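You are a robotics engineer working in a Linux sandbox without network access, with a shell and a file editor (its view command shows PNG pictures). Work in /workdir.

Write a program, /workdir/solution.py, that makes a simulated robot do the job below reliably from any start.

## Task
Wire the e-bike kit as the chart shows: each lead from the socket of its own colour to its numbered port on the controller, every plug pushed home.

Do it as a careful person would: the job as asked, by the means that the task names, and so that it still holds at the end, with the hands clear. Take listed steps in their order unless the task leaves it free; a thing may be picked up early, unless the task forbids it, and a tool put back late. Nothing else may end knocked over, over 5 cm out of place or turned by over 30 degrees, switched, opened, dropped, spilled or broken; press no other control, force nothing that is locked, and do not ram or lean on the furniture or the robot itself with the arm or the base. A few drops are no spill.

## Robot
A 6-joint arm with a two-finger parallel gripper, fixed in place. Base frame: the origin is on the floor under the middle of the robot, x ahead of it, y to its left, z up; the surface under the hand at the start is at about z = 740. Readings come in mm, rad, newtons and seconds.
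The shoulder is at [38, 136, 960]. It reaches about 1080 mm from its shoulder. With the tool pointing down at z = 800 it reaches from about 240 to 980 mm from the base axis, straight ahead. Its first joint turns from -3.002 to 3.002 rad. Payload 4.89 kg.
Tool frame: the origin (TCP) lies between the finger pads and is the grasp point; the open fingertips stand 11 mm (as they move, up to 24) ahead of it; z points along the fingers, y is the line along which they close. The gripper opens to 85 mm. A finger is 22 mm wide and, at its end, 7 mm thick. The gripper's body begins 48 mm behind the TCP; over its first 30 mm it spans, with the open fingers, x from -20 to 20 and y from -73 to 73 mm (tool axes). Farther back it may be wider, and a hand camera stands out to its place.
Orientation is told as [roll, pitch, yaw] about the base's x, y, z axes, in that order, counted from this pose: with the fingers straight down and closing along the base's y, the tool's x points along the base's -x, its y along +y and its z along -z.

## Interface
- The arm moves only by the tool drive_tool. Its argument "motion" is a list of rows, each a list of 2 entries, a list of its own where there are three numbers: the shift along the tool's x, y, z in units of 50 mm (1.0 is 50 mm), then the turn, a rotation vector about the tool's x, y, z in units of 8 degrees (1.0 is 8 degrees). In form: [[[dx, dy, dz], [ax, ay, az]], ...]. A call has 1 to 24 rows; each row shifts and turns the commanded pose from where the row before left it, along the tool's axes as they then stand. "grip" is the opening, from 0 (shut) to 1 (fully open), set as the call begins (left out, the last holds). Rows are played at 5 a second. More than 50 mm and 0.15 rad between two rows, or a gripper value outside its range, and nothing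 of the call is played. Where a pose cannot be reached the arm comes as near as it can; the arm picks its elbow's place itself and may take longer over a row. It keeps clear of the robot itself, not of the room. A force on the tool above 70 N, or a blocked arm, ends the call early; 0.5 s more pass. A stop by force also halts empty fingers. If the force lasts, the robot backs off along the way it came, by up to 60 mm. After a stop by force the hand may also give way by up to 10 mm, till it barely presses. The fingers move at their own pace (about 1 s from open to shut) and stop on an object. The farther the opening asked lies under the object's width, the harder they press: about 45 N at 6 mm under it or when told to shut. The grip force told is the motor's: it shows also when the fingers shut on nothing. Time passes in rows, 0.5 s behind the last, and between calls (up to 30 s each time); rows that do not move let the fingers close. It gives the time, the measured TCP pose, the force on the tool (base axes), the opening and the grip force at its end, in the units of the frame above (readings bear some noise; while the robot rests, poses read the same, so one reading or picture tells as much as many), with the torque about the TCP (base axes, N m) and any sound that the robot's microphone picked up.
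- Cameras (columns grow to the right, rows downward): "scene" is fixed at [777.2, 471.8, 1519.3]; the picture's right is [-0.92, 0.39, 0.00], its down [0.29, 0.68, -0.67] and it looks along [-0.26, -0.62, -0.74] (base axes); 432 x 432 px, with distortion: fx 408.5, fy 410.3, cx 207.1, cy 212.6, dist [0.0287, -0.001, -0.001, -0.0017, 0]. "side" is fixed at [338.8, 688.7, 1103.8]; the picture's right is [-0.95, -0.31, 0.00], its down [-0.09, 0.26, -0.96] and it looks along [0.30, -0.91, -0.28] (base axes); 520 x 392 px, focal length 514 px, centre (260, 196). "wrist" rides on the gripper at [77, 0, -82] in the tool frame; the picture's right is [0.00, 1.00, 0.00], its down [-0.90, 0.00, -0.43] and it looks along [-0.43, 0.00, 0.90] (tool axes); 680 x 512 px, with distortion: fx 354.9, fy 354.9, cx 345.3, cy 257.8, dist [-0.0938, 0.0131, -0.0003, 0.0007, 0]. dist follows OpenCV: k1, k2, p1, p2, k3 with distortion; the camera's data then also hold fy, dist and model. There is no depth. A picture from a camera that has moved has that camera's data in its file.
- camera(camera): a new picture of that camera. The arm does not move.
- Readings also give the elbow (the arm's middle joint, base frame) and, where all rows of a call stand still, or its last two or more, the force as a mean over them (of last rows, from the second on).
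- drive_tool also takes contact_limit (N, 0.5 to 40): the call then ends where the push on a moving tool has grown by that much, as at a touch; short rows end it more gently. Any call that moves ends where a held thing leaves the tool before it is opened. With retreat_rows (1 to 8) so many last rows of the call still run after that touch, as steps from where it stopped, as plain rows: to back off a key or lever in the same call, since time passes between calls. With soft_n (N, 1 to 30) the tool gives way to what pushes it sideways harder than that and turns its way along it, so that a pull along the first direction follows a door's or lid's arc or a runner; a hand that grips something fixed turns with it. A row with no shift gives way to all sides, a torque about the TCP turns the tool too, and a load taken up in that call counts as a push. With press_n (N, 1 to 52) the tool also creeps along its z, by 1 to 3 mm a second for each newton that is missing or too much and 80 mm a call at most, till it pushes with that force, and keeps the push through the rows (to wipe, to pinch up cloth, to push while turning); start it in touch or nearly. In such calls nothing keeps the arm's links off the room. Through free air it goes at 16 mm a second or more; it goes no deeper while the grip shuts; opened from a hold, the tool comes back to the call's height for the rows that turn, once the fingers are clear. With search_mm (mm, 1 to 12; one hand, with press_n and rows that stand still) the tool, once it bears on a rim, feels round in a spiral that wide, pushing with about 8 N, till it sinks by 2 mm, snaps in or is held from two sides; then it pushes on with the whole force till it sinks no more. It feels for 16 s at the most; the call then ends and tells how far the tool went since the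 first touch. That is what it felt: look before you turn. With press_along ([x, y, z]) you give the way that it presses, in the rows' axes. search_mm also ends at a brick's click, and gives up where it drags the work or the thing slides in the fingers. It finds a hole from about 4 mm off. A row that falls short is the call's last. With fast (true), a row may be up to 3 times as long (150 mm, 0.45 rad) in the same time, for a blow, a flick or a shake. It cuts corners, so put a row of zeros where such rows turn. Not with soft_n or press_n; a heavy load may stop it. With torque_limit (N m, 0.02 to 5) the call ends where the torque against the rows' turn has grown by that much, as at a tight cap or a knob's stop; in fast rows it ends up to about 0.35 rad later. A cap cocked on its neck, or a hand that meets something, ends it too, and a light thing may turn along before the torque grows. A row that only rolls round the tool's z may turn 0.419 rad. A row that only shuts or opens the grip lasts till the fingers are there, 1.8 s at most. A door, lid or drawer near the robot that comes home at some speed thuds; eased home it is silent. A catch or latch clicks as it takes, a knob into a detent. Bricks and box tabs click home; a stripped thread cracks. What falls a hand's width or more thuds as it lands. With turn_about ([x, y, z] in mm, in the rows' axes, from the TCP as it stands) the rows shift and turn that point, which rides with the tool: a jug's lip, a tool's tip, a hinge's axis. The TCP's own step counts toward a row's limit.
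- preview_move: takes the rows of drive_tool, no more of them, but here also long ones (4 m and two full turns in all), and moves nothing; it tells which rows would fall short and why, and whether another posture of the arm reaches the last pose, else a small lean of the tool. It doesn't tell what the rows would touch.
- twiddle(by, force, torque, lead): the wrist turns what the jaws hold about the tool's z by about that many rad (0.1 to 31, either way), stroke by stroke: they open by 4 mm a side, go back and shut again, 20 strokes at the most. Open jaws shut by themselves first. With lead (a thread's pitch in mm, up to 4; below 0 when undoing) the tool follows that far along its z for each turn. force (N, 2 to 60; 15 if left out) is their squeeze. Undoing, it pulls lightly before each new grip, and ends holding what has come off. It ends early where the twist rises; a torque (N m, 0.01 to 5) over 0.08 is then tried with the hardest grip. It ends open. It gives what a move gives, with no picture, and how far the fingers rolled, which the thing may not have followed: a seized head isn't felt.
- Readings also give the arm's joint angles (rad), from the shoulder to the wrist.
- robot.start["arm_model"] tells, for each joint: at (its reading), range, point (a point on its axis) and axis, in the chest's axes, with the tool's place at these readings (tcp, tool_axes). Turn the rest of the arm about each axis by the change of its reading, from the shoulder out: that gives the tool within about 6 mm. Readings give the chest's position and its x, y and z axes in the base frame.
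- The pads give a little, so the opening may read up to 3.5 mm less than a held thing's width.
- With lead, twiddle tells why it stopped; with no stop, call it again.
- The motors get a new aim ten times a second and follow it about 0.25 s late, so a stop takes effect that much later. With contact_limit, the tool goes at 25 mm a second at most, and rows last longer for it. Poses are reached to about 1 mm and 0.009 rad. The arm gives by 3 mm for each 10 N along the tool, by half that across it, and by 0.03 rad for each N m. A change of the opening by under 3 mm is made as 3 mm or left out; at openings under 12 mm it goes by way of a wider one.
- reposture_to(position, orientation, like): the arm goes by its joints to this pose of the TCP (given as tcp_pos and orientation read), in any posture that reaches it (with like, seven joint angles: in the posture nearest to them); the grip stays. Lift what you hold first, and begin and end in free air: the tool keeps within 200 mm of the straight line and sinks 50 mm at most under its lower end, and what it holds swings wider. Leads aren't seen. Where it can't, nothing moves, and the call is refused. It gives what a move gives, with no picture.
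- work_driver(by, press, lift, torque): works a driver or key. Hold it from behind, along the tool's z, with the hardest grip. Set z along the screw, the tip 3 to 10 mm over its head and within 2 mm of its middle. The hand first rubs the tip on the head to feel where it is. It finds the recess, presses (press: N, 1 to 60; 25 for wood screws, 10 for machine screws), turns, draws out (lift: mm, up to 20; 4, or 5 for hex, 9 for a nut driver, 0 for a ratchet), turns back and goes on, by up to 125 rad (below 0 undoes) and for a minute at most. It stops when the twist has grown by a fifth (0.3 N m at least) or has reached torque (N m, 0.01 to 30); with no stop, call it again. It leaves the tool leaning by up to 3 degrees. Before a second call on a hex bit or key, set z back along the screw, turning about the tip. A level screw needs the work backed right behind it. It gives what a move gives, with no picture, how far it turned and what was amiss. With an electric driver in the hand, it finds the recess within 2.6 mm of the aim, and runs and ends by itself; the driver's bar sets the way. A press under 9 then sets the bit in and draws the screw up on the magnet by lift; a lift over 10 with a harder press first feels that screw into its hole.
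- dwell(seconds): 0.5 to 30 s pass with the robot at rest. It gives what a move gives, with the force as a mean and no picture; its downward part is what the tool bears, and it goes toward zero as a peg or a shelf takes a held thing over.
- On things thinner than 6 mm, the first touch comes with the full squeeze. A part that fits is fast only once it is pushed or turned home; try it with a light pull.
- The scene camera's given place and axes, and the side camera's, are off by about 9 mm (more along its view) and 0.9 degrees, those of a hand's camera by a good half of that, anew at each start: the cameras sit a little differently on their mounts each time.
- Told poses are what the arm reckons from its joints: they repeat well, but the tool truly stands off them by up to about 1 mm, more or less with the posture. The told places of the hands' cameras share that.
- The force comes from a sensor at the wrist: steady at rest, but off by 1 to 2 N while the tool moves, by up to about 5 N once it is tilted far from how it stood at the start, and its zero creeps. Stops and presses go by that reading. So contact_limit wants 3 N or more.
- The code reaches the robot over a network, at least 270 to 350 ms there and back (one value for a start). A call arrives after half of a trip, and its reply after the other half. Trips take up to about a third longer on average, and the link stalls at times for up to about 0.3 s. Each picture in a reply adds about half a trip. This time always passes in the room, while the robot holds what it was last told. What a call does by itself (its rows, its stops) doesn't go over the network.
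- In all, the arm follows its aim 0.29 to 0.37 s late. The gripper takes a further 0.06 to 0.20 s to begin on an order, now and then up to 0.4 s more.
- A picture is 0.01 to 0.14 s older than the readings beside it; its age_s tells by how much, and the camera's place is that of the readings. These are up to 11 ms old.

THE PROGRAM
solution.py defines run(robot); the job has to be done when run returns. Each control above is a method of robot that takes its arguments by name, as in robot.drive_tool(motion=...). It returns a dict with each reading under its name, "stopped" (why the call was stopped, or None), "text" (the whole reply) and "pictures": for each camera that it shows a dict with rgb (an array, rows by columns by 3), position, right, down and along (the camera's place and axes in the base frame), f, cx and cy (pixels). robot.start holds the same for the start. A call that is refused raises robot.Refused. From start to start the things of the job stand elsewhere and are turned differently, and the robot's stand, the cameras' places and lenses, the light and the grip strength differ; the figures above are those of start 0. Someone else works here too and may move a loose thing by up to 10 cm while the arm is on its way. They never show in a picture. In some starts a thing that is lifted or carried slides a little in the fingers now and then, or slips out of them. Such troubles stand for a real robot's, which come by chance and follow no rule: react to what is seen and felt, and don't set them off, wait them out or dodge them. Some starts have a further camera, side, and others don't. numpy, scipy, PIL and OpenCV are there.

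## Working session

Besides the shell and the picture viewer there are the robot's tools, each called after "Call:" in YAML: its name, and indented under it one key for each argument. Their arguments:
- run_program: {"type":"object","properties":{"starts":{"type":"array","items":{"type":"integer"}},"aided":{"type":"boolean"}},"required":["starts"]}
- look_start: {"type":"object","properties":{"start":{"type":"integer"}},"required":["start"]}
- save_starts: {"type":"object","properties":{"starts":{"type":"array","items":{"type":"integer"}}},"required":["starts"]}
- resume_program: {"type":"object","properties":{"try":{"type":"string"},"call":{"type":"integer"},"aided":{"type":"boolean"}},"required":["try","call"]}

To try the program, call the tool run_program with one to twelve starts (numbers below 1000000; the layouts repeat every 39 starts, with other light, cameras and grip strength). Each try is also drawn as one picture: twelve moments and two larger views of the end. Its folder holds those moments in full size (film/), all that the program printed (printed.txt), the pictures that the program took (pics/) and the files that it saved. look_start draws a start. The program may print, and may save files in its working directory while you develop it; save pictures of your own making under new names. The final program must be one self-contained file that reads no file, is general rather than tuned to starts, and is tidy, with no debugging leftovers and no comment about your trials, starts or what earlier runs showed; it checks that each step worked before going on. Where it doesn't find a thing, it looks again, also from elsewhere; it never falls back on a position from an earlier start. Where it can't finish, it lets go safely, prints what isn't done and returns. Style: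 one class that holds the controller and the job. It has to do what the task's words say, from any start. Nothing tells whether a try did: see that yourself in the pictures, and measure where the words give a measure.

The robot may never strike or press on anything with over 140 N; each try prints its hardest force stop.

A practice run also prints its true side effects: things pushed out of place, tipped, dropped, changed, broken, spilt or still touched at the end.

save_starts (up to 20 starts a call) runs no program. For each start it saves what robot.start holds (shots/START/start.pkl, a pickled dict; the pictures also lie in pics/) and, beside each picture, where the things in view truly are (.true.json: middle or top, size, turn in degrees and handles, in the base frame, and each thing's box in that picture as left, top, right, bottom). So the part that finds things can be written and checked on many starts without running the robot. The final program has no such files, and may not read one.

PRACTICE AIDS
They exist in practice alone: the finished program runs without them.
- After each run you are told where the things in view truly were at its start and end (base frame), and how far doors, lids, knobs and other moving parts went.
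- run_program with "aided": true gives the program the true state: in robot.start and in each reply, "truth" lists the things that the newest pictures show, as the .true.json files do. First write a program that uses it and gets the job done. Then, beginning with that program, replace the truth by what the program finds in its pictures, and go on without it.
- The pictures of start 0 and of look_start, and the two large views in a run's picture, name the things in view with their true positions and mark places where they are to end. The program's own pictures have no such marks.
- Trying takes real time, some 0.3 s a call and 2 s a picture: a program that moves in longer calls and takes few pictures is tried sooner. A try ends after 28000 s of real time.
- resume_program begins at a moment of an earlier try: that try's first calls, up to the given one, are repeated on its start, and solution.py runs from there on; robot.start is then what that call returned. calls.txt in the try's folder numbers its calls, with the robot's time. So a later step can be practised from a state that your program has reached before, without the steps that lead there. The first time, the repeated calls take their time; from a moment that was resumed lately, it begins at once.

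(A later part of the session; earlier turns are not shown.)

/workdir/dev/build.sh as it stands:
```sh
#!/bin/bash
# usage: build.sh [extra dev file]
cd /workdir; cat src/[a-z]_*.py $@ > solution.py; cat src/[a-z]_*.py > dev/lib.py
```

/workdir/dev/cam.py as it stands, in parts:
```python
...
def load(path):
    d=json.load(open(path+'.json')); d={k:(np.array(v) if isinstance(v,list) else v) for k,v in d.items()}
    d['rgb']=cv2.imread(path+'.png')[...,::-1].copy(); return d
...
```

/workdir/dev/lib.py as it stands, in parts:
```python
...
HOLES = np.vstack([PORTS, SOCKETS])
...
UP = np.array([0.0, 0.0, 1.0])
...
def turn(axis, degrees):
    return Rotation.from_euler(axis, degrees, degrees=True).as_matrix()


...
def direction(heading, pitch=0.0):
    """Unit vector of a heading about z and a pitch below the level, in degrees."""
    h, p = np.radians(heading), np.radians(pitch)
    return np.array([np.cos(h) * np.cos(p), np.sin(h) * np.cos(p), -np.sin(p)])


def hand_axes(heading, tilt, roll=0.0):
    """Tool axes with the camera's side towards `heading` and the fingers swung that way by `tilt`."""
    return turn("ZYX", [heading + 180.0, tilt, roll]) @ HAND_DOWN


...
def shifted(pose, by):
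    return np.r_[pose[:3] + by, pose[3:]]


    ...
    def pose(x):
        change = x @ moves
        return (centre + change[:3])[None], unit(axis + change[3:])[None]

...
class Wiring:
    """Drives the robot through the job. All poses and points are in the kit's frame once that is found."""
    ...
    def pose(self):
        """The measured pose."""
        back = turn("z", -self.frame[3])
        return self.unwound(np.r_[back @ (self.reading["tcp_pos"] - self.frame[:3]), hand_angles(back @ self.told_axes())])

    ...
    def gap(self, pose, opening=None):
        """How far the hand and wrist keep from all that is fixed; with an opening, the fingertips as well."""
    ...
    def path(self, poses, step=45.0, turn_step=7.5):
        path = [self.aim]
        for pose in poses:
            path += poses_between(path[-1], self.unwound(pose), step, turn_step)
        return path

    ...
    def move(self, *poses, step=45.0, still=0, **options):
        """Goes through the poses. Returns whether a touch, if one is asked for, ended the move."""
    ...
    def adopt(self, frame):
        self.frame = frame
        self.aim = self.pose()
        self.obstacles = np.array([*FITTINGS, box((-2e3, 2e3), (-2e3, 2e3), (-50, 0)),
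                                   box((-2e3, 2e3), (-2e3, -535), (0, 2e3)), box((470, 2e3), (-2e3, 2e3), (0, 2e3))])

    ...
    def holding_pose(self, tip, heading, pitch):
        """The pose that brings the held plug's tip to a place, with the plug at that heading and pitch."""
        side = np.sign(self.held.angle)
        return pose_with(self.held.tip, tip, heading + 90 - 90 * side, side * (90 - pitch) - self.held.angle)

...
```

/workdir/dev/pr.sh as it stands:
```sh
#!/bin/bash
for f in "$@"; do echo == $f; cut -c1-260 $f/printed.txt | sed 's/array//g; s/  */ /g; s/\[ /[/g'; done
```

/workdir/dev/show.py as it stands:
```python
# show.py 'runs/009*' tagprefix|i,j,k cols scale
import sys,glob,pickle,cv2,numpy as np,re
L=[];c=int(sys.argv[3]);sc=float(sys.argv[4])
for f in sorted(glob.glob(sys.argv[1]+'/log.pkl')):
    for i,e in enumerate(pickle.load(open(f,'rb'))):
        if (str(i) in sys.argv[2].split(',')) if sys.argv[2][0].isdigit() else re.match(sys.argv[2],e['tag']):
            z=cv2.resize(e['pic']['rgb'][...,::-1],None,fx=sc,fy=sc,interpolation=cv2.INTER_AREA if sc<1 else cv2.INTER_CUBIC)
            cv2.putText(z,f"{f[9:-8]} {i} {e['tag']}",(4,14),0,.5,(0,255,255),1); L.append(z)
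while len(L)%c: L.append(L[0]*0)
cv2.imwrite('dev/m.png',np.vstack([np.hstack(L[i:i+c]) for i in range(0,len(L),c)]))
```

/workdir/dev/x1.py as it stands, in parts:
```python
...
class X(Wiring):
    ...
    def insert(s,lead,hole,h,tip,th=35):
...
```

View /workdir/runs/015_start30/film.png

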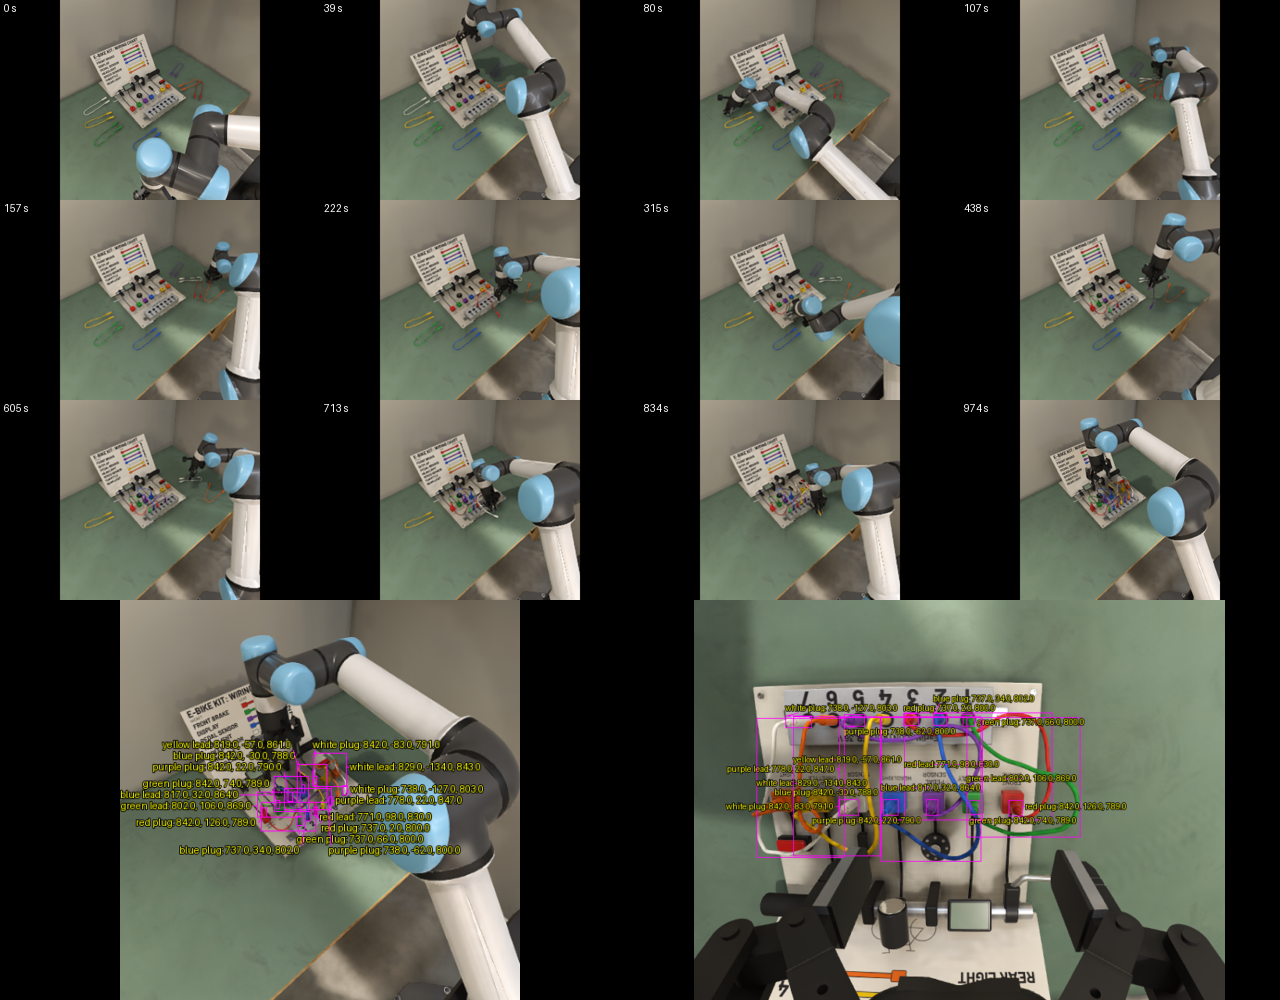

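```bash
cd /workdir && cat > dev/zs.py <<'E'
# when seated plugs change height
import sys,pickle,glob,numpy as np
sys.path.insert(0,'dev')
from lib import *
for f in [g for a in sys.argv[1:] for g in sorted(glob.glob('runs/'+a+'/log.pkl'))]:
    L=pickle.load(open(f,'rb')); print('==',f); last={}
    for i,e in enumerate(L):
        for t in e['truth'] or []:
            if t['name'].endswith('plug'):
                p=(np.array(t['centre'])-e['frame'][:3])@turn('z',e['frame'][3])
                for h in e['filled']:
                    if np.linalg.norm(p[:2]-HOLES[h,:2])<3:
                        z=t['centre'][2]-740-HOLES[h,2]-14
                        if last.get(h)!=z: print(f"{i}:{t['name'][:3]}{h}={z:.1f}"+('*' if h in last else ''),end=' ')
                        last[h]=z
    print()
E
python3 dev/zs.py '015_*' '014_*'; python3 dev/show.py runs/015_start30 48,49,54 3 0.7
```

```text
== runs/015_start22/log.pkl
12:red2=1.0 15:red7=0.0 18:gre0=0.0 21:gre8=0.0 24:pur4=1.0 27:pur9=0.0 30:blu1=0.0 33:blu10=0.0 36:whi6=2.0 39:whi11=0.0 
== runs/015_start23/log.pkl
12:red2=1.0 15:red7=2.0 18:gre0=1.0 21:gre8=1.0 26:pur4=1.0 29:pur9=0.0 32:blu1=2.0 35:blu10=1.0 45:whi6=1.0 48:whi11=0.0 
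== runs/015_start30/log.pkl
20:red2=0.0 23:red7=1.0 26:gre0=0.0 29:gre8=1.0 34:pur4=0.0 37:pur9=2.0 40:blu1=2.0 43:blu10=0.0 46:whi6=0.0 55:whi11=1.0 61:whi11=3.0* 61:whi6=3.0* 
== runs/015_start5/log.pkl
20:red2=1.0 23:red7=1.0 27:gre0=1.0 30:gre8=2.0 35:pur4=2.0 38:pur9=1.0 41:blu1=1.0 43:pur4=1.0* 44:blu10=0.0 47:whi6=1.0 56:whi11=1.0 
== runs/014_start22/log.pkl
12:red2=0.0 15:red7=0.0 18:gre0=0.0 21:gre8=0.0 24:pur4=0.0 27:pur9=0.0 30:blu1=0.0 33:blu10=0.0 36:whi6=0.0 
== runs/014_start23/log.pkl
12:red2=0.0 15:red7=0.0 18:gre0=0.0 21:gre8=0.0 26:pur4=0.0 29:pur9=0.0 32:blu1=0.0 35:blu10=0.0 53:whi6=0.0 56:whi11=0.0 
== runs/014_start26/log.pkl
18:red2=0.0 21:red7=0.0 24:gre0=0.0 27:gre8=0.0 30:pur4=0.0 33:pur9=0.0 36:blu1=0.0 39:blu10=0.0 46:whi6=0.0 49:whi11=0.0 
== runs/014_start30/log.pkl
16:red2=0.0 19:red7=0.0 22:gre0=0.0 25:gre8=0.0 32:pur4=0.0 35:pur9=0.0 38:blu1=0.0 41:blu10=0.0 
== runs/014_start36/log.pkl
12:red2=0.0 15:red7=0.0 22:gre0=0.0 25:gre8=0.0 28:pur4=0.0 31:pur9=0.0 34:blu1=0.0 37:blu10=0.0 40:whi6=0.0 43:whi11=0.0 
== runs/014_start38/log.pkl
12:red2=0.0 15:red7=0.0 22:gre0=0.0 25:gre8=0.0 28:pur4=0.0 31:pur9=0.0 34:blu1=0.0 37:blu10=0.0 40:whi6=0.0 43:whi11=1.0 
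== runs/014_start5/log.pkl
17:red2=0.0 20:red7=0.0 23:gre0=1.0 26:gre8=0.0 31:pur4=0.0 34:pur9=0.0 37:blu1=0.0 40:blu10=0.0 57:whi6=0.0 60:whi11=0.0 
== runs/014_start9/log.pkl
16:red2=0.0 19:red7=0.0 22:gre0=0.0 25:gre8=0.0 28:pur4=1.0 31:pur9=0.0 34:blu1=0.0 37:blu10=0.0 40:whi6=0.0 43:whi11=1.0 
```

View /workdir/dev/m.png

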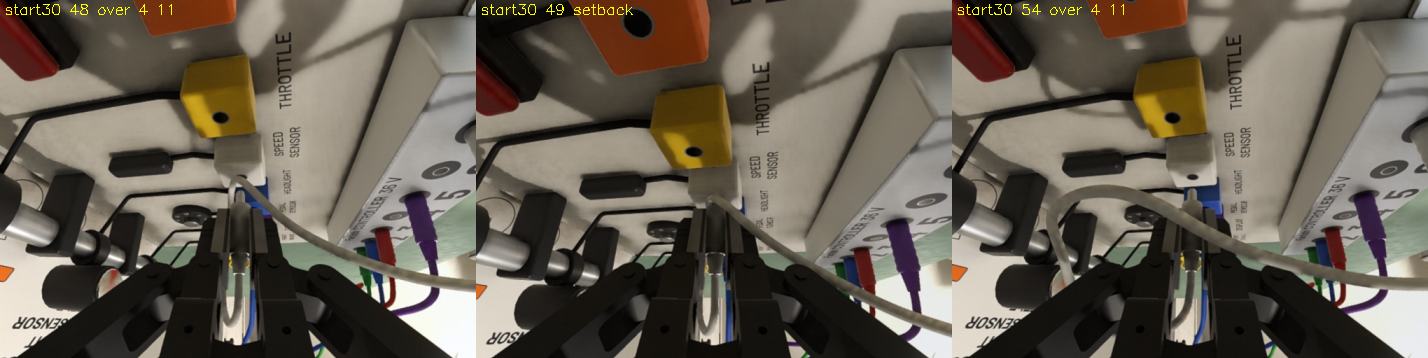

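```bash
cd /workdir && dev/pr.sh runs/015_start30 | sed -n '/^\[77[0-9] /,$p' | cut -c1-200; python3 dev/show.py runs/015_start30 57,58,60,61,63,66,69,70,71 3 0.7
```

```text
[770 p57] yellow [183.9 289.1 5.5] h-98 p-0 s0.99 c-1 [146.1 296.2 5.5] h-101 p-0 s0.97 c1 20 
[786 p57] held [143.2 311.6 72.2 283.4 55.1 -0. ] [8.4 0. 42.7] 34.9 11.5 c 1
[804 p58] over 3 170 
[809 p58] push 16 True depth 5.5 [0. -0.6] [-0.3, 0.4, -9.3] True 
[822 p60] yellow [-109.5 -63.6 11. ] h165 p25 s0.99 c-1 0 
[838 p60] held [-101.2 -65.8 80. 165.1 29.8 0. ] [11.9 0. 40.2] 34.7 12.6 c 1
[848 p61] over 12 260 
[853 p61] push 16 True depth 7.9 [-0.1 0.5] [0.4, -2.0, -2.8] False 
[856 p61] push 20 True depth 9.9 [0.7 0.5] [-1.2, -0.4, 4.5] True 
[868 p63] orange [-173.4 -443. 5.5] h-90 p-0 s0.99 c1 [-67.5 -414.7 5.5] h-61 p-0 s0.96 c-1 20 
[876 p65] orange [-67.5 -415.3 5.5] h-61 p-0 s0.99 c-1 [-173.7 -443.1 5.5] h-91 p-0 s0.99 c1 21 
[892 p65] held [-75.9 -402. 72.4 299.3 55.5 0.2] [8.4 0. 42.4] 34.5 11.5 c -1
[908 p66] over 5 190 
[913 p66] push 16 True depth 9.0 [0.4 -0.3] [1.4, -1.0, -10.0] True 
[926 p68] orange [-123.7 2.3 10.9] h-166 p23 s0.99 c1 0 
[940 p68] held [-114.5 4.6 79.6 193.6 32.2 0. ] [11.7 0. 40.5] 35.0 11.8 c -1
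[950 p69] over 13 260 
[956 p69] push 16 True depth 9.8 [0.5 -0.4] [0.4, -2.1, -7.0] True 
[974 p72] check 14
All seven leads are wired.
[974 p72] END 14
 
```

View /workdir/dev/m.png

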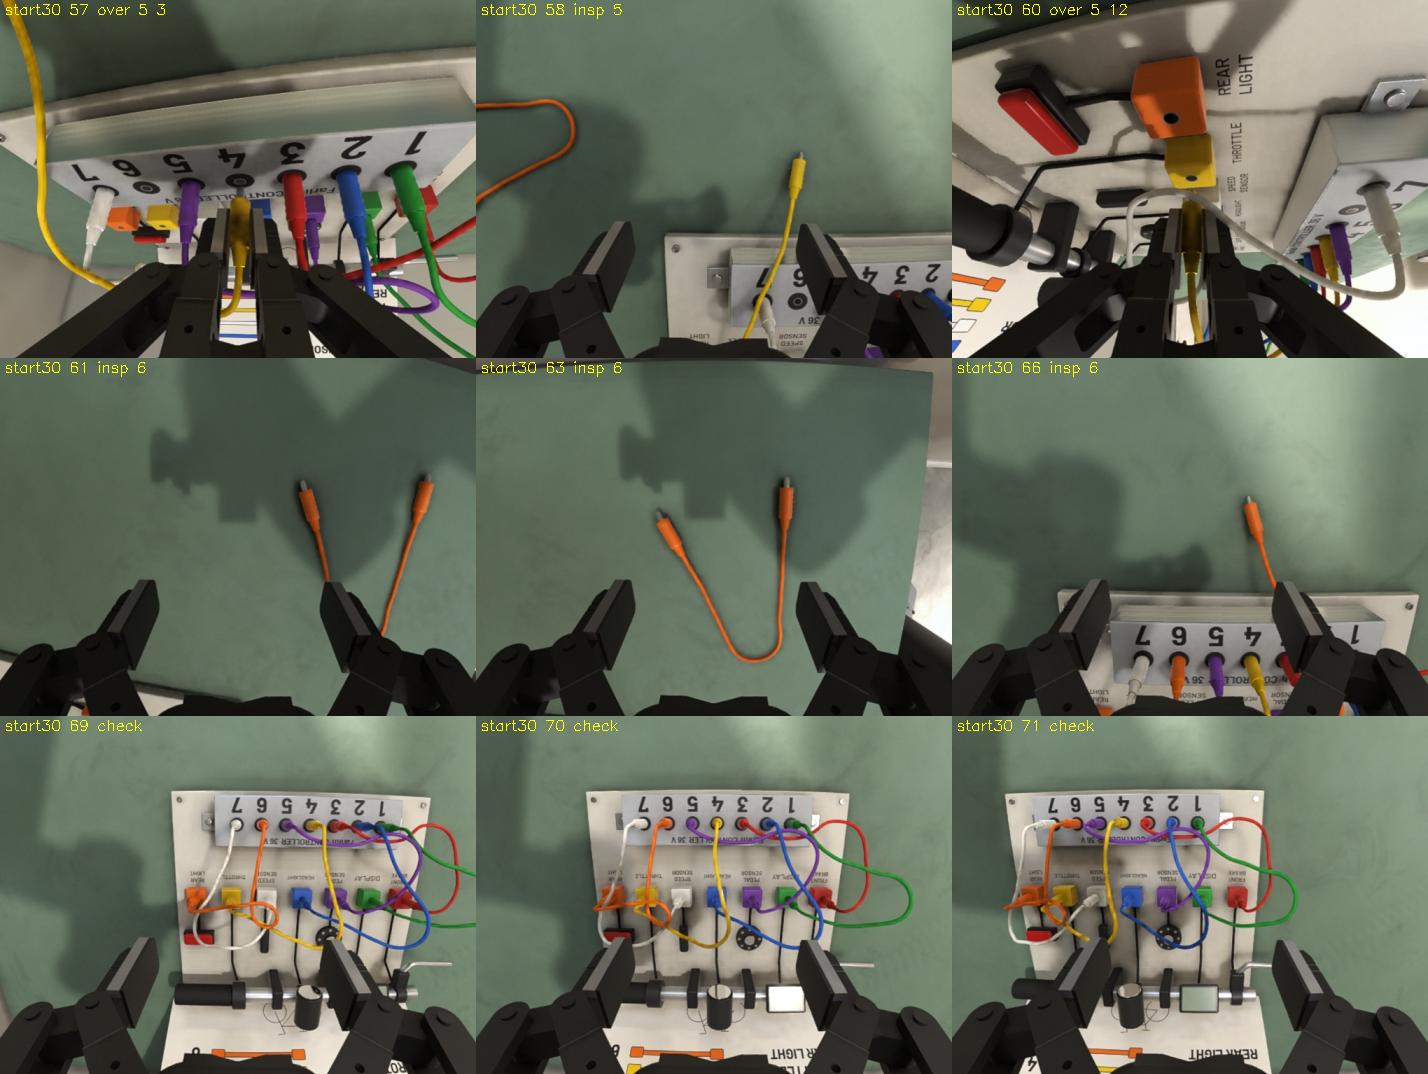

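```bash
cd /workdir && cat dev/state.py; cat dev/x3.py | cut -c1-220; grep -n -E ' 8(4[5-9]|5[0-9]|6[0-9])\.' runs/015_start30/calls.txt | cut -c1-200; head -3 runs/015_start30/calls.txt
```

```text
import sys,pickle
e=pickle.load(open(f'runs/{sys.argv[1]}/log.pkl','rb'))[int(sys.argv[2])]; e.pop('pic'); e.pop('truth')
open('solution.py','a').write('\nSTATE='+repr(pickle.dumps(e))+'\n')

import pickle
def run(robot):
    np.set_printoptions(precision=1,suppress=True,linewidth=250)
    s=Wiring(robot); e=pickle.loads(STATE); s.adopt(e['frame']); s.mount=e['mount']; s.held=e['held']; hole=7; h=260
    def tr(): return [(np.round((t['centre']-s.frame[:3])@turn('z',s.frame[3])).astype(int).tolist(),t['tilt']) for t in s.reading.get('truth',[]) if t['name']=='red plug' and t['centre'][0]>s.frame[0]+50]
    rim=s.holding_pose(HOLES[hole],h,90); A=np.array([direction(h),direction(h+90)])
    def to(o):
        spot=shifted(rim,np.array(o)@A); s.aim=s.pose()
        s.move(np.r_[s.aim[:2],spot[2]+5,spot[3:]],shifted(spot,3*UP),step=5,still=2); s.aim=s.pose(); return spot
    for a in (-1.6,-.8,0,.8,1.6,2.4):
        for b in (-1.6,-.8,0,.8,1.6):
            d=s.press(to((a,b)),7,step=1); print(A@(s.pose()-rim)[:3],'%.1f'%d,end=' | ')
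        print(tr())
    for o in [(0,0),(-1.5,0),(0,2),(0,-2),(3,0),(-3,0)]:
        spot=to(o); d=s.press(spot,4,step=1); t=s.reading['time']
        s.reading=robot.drive_tool(motion=[[[0,0,0],[0,0,0]]]*5,press_n=9,search_mm=4,press_along=(-UP@hand_axes(*spot[3:])).tolist())
        print(o,'%.1f'%d,A@(s.pose()-rim)[:3],'%.1f'%(rim-s.pose())[2],'t%.0f'%(s.reading['time']-t),s.reading['wrist_force'],tr(),s.reading['stopped'])
386:386 847.9 s drive_tool
387:387 848.2 s camera
388:388 849.8 s drive_tool
389:389 853.2 s drive_tool
390:390 856.0 s drive_tool
391:391 857.7 s drive_tool
392:392 861.5 s drive_tool
393:393 861.8 s preview_move
394:394 865.9 s drive_tool
395:395 866.2 s camera
396:396 868.3 s drive_tool
397:397 868.6 s camera
1 0.2 s preview_move
2 5.1 s drive_tool
3 5.4 s camera
```

```bash
cd /workdir && cat > dev/x3.py <<'E'

import pickle
def run(robot):
    np.set_printoptions(precision=1,suppress=True,linewidth=250)
    s=Wiring(robot); e=pickle.loads(STATE); s.adopt(e['frame']); s.mount=e['mount']; s.held=e['held']; L=[]
    def snap(tag):
        for c in ('wrist','scene'):
            r=robot.camera(camera=c); L.append(dict(pic=r['pictures'][c],tag=tag))
        print(tag,s.pose(),s.reading['wrist_force'],[t['centre'][2] for t in r['truth'] if t['name']=='white plug'])
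    snap('in')
    s.move(s.aim,grip=21.6/85,still=1); snap('open')
    for i in range(3): s.move(shifted(s.aim,-23.3*hand_axes(*s.aim[3:])[:,2]),step=5); snap('back')
    for i in range(4): s.move(shifted(s.aim,30*UP),step=30,grip=1); snap('up')
    pickle.dump(L,open('log.pkl','wb'))
E
dev/build.sh dev/x3.py; python3 dev/state.py 015_start30 60; cat dev/show.py
```

```text
# show.py 'runs/009*' tagprefix|i,j,k cols scale
import sys,glob,pickle,cv2,numpy as np,re
L=[];c=int(sys.argv[3]);sc=float(sys.argv[4])
for f in sorted(glob.glob(sys.argv[1]+'/log.pkl')):
    for i,e in enumerate(pickle.load(open(f,'rb'))):
        if (str(i) in sys.argv[2].split(',')) if sys.argv[2][0].isdigit() else re.match(sys.argv[2],e['tag']):
            z=cv2.resize(e['pic']['rgb'][...,::-1],None,fx=sc,fy=sc,interpolation=cv2.INTER_AREA if sc<1 else cv2.INTER_CUBIC)
            cv2.putText(z,f"{f[9:-8]} {i} {e['tag']}",(4,14),0,.5,(0,255,255),1); L.append(z)
while len(L)%c: L.append(L[0]*0)
cv2.imwrite('dev/m.png',np.vstack([np.hstack(L[i:i+c]) for i in range(0,len(L),c)]))
```

Call:
resume_program:
  try: "015_start30"
  call: 390
  aided: true

```text
start 30: the program ran to its end; ended at 877 s after 26 calls; force stops 0; side effects: none; picture: runs/016_start30/film.png
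truly, at the start (base frame, mm): red lead middle [699.0, -369.0, 743.0]; red plug middle [630.0, -300.0, 746.0], turned 34.0 degrees; red plug middle [663.0, -278.0, 746.0], turned 34.0 degrees; green lead middle [795.0, 360.0, 743.0]; green plug middle [786.0, 263.0, 746.0], turned 7.0 degrees; green plug middle [826.0, 268.0, 746.0], turned 7.0 degrees; purple lead middle [958.0, -407.0, 743.0]; purple plug middle [905.0, -325.0, 746.0], turned 22.0 degrees; purple plug middle [942.0, -311.0, 746.0], turned 22.0 degrees; blue lead middle [623.0, 205.0, 743.0]; blue plug middle [602.0, 110.0, 746.0], turned 0.0 degrees; blue plug middle [642.0, 110.0, 746.0], turned 0.0 degrees; white lead middle [1028.0, 316.0, 743.0]; white plug middle [1013.0, 220.0, 746.0], turned 4.0 degrees; white plug middle [1053.0, 222.0, 746.0], turned 4.0 degrees; yellow lead middle [922.0, 354.0, 743.0]
truly, at the end (base frame, mm): red lead middle [771.0, 98.0, 831.0]; red plug middle [842.0, 126.0, 789.0], turned 104.0 degrees; red plug middle [737.0, 2.0, 800.0], turned -10.0 degrees; green lead middle [802.0, 106.0, 869.0]; green plug middle [737.0, 66.0, 800.0], turned 170.0 degrees; green plug middle [842.0, 74.0, 789.0], turned -92.0 degrees; purple lead middle [778.0, 22.0, 847.0]; purple plug middle [842.0, 22.0, 790.0], turned 114.0 degrees; purple plug middle [738.0, -62.0, 800.0], turned -10.0 degrees; blue lead middle [817.0, 32.0, 864.0]; blue plug middle [737.0, 34.0, 802.0], turned 170.0 degrees; blue plug middle [842.0, -30.0, 788.0], turned -89.0 degrees; white lead middle [824.0, -138.0, 858.0]; white plug middle [842.0, -83.0, 790.0], turned -173.0 degrees; white plug middle [738.0, -126.0, 802.0], turned -171.0 degrees; yellow lead middle [818.0, -58.0, 864.0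]
in [ 103.2 -116.3   63.8  260.4  -35.     0.1] [-1.2, -0.4, 4.5] [789.0, 800.0]
open [ 102.7 -117.4   62.9  260.1  -34.6    0.4] [-0.5, -1.1, 2.1] [789.0, 800.0]
back [ 100.3 -130.6   82.2  260.1  -34.6    0.3] [-0.4, -1.2, 1.2] [789.0, 800.0]
back [  98.6 -143.2  102.4  260.1  -34.6    0.3] [-0.3, -0.9, 1.4] [789.0, 800.0]
back [  95.9 -156.6  121.2  260.1  -34.6    0.3] [-0.8, -0.2, 1.3] [789.0, 800.0]
up [  94.2 -154.7  150.4  260.1  -34.7    0.8] [-3.9, 2.1, 0.0] [789.0, 801.0]
up [  93.2 -151.7  176.5  259.7  -34.8    1.6] [-8.0, 6.6, -6.1] [789.0, 801.0]
up [  96.4 -155.6  210.9  260.1  -34.5    0.5] [-0.2, -1.1, 1.7] [790.0, 802.0]
up [  95.9 -155.8  241.   260.1  -34.5    0.3] [-0.3, -1.2, 1.2] [790.0, 802.0]
```

```bash
cd /workdir && python3 dev/show.py runs/016_start30 0,4,8,10,12,14 3 0.7
```

```text
(no output)
```

View /workdir/dev/m.png

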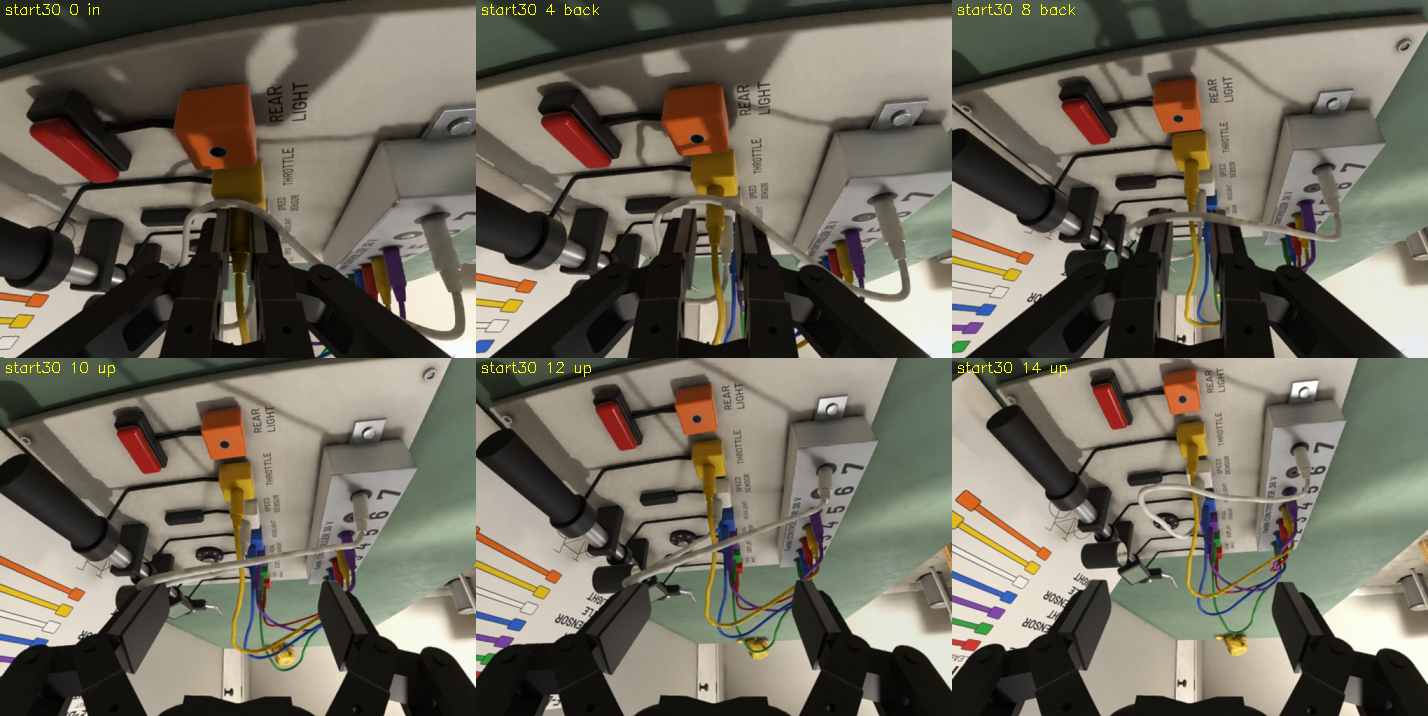

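```bash
cd /workdir && python3 dev/show.py 'runs/01[45]_start*' 'over 4 11' 4 0.55; for r in runs/01[45]_*; do dev/pr.sh $r | grep -B1 'over 11' | grep held | sed "s|^|$r |" | cut -c6-120; done
```

```text
014_start23 [877 p55] held [-140.2 -30.6 83.9 208.5 23.7 -0. ] [12. 0. 41.1] 35.1 11.9 c -1
014_start26 [879 p48] held [-136.3 -48.8 77.9 204.1 39.5 0. ] [12.5 0. 40.9] 35.2 12.0 c -1
014_start36 [566 p42] held [-113.6 -48.2 80.2 205.4 30.6 0. ] [11.3 0. 40. ] 34.7 12.4 c -1
014_start38 [589 p42] held [-120.2 -14.1 80.6 187.5 30.3 0. ] [11.8 0. 39.8] 34.5 12.0 c -1
014_start5 [976 p59] held [-108. -24.2 82.8 191.7 27.2 0. ] [12.4 0. 40.6] 35.2 12.0 c -1
014_start9 [635 p42] held [-109. -28.8 80.7 197.3 22.6 0. ] [13.7 0. 37.1] 42.8 12.2 c -1
015_start22 [525 p38] held [-119.2 -16.2 80.5 188.6 31.4 0. ] [12.4 0. 40.7] 34.9 12.2 c -1
015_start23 [624 p47] held [-130.2 -8.1 85.4 193. 20.1 0. ] [12. 0. 40.2] 35.0 12.2 c -1
015_start30 [674 p48] held [-115.9 -16.3 79.5 191.1 33. 0. ] [12. 0. 40.3] 35.2 11.5 c -1
015_start30 [742 p54] held [-113.5 -21.2 85.8 235. 17.6 0. ] [12.2 0. 41.4] 35.0 12.6 c -1
015_start5 [701 p49] held [-114.9 -32.7 78.5 199.2 34.4 -0. ] [11.4 0. 40.9] 35.1 12.0 c -1
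015_start5 [772 p55] held [-111.2 -18.6 85.1 236.2 18.8 0. ] [11. 0. 40.] 34.7 12.4 c -1
```

View /workdir/dev/m.png

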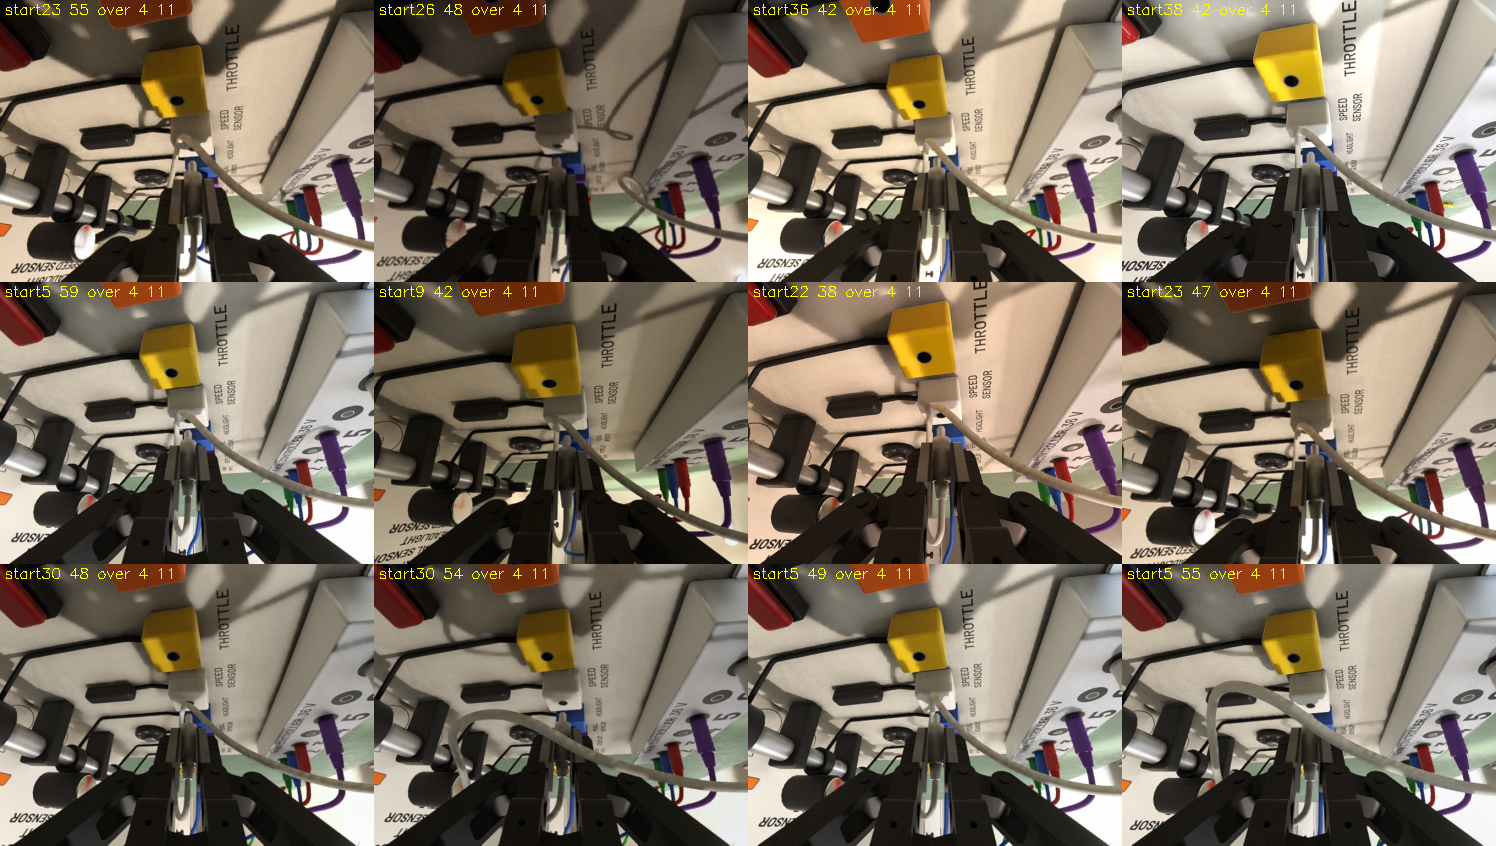

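```bash
cd /workdir && python3 dev/show.py 'runs/015_start*' 'over . (7|8|9|10|12|13)' 6 0.4
```

```text
(no output)
```

View /workdir/dev/m.png

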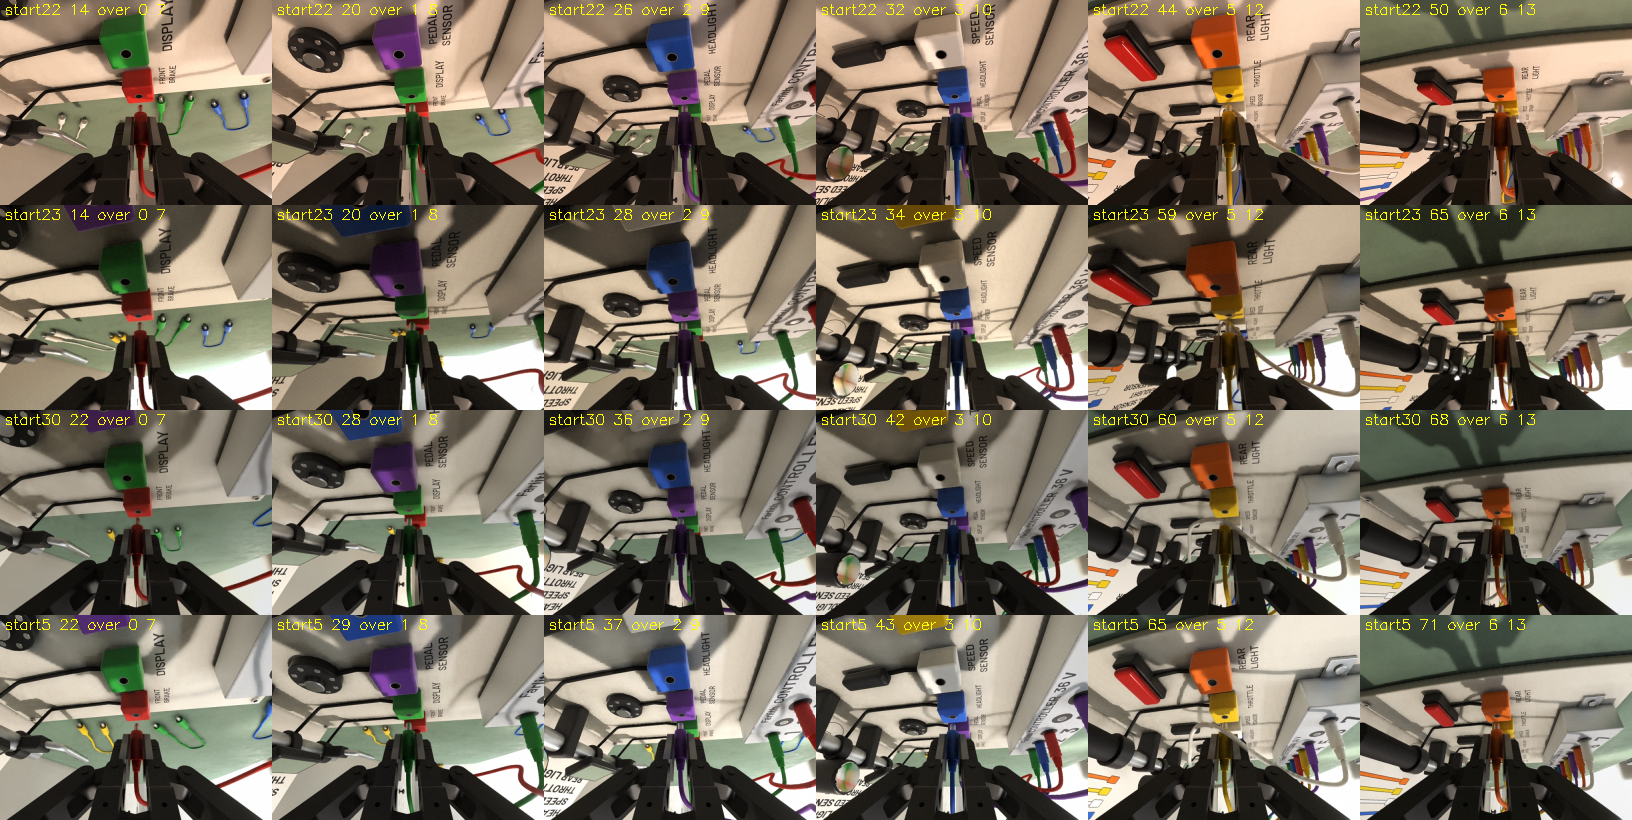

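```bash
cd /workdir && grep -E ' 52[0-9]\.' runs/015_start22/calls.txt; ls runs/015_start22/pics | head -4; cat > dev/x3.py <<'E'

import pickle
def run(robot):
    np.set_printoptions(precision=1,suppress=True,linewidth=250)
    s=Wiring(robot); e=pickle.loads(STATE); s.adopt(e['frame']); s.mount=e['mount']; s.held=e['held']; s.filled=e['filled']; L=[]
    def snap(tag):
        r=robot.camera(camera='wrist'); L.append(dict(pic=r['pictures']['wrist'],tag=tag)); print(tag,s.gap(s.aim),end=' ')
    hole,anchor=11,6
    first=np.r_[(s.aim[0] + HOLES[anchor, 0]) / 2, HOLES[anchor, 1], 240, s.aim[3], 40, 0]
    for heading,dy in [(260,-70),(280,0),(280,-70),(300,0),(300,-70),(235,0),(260,40),(235,40)]:
        goal = s.holding_pose(HOLES[hole] + 8 * UP, heading, 90); d=np.array([0,dy,0])
        poses=[first,np.r_[40, (HOLES[anchor, 1] + goal[1]+dy) / 2, 260, heading, 25, 0],shifted(goal, d+110 * UP + 30 * direction(heading)), shifted(goal, d+35 * UP),shifted(goal, 8 * UP),goal]
        s.move(*poses,step=20,still=2); snap(f'{heading} {dy}')
        s.move(*poses[::-1],step=20)
    pickle.dump(L,open('log.pkl','wb'))
E
dev/build.sh dev/x3.py; python3 dev/state.py 015_start22 38
```

```text
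235 521.2 s drive_tool
236 523.2 s drive_tool
237 525.0 s drive_tool
238 525.3 s preview_move
000_scene.json
000_scene.png
000_side.json
000_side.png
```

Call:
resume_program:
  try: "015_start22"
  call: 237

```text
start 22: the program ran to its end; ended at 660 s after 39 calls; force stops 0; side effects: white lead a is still touched; picture: runs/017_start22/film.png
truly, at the start (base frame, mm): red lead middle [451.0, -525.0, 743.0]; red plug middle [466.0, -428.0, 746.0], turned -21.0 degrees; red plug middle [504.0, -443.0, 746.0], turned -21.0 degrees; green lead middle [653.0, 147.0, 743.0]; green plug middle [631.0, 52.0, 746.0], turned -1.0 degrees; green plug middle [671.0, 51.0, 746.0], turned -1.0 degrees; purple lead middle [792.0, -537.0, 743.0]; purple plug middle [790.0, -440.0, 746.0], turned -10.0 degrees; purple plug middle [829.0, -447.0, 746.0], turned -10.0 degrees; blue lead middle [521.0, 150.0, 743.0]; blue plug middle [548.0, 56.0, 746.0], turned 29.0 degrees; blue plug middle [583.0, 75.0, 746.0], turned 29.0 degrees; white lead middle [898.0, 163.0, 743.0]; white plug middle [823.0, 100.0, 746.0], turned -37.0 degrees; white plug middle [855.0, 76.0, 746.0], turned -37.0 degrees; yellow lead middle [730.0, 227.0, 743.0]
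truly, at the end (base frame, mm): red lead middle [621.0, -52.0, 830.0]; red plug middle [692.0, -24.0, 788.0], turned 105.0 degrees; red plug middle [587.0, -148.0, 801.0], turned -9.0 degrees; green lead middle [651.0, -42.0, 867.0]; green plug middle [587.0, -84.0, 800.0], turned 170.0 degrees; green plug middle [692.0, -76.0, 788.0], turned -79.0 degrees; purple lead middle [628.0, -128.0, 847.0]; purple plug middle [692.0, -128.0, 788.0], turned 105.0 degrees; purple plug middle [587.0, -212.0, 801.0], turned -12.0 degrees; blue lead middle [666.0, -118.0, 865.0]; blue plug middle [587.0, -116.0, 800.0], turned 171.0 degrees; blue plug middle [692.0, -180.0, 788.0], turned -90.0 degrees; white lead middle [597.0, -239.0, 907.0]; white plug middle [516.0, -278.0, 961.0], turned -172.0 degrees; white plug middle [587.0, -276.0, 802.0], turned -169.0 degrees; yellow lead middle [730.0, 227.0, 743.0]
260 -70 44.69614028480143 280 0 44.696140284801444 280 -70 44.696140284801444 300 0 30.202866334644888 300 -70 30.202866334644888 235 0 42.88608876354763 260 40 44.69614028480143 235 40 42.88608876354763
```

```bash
cd /workdir && python3 dev/show.py runs/017_start22 '.' 4 0.55
```

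```text
(no output)
```

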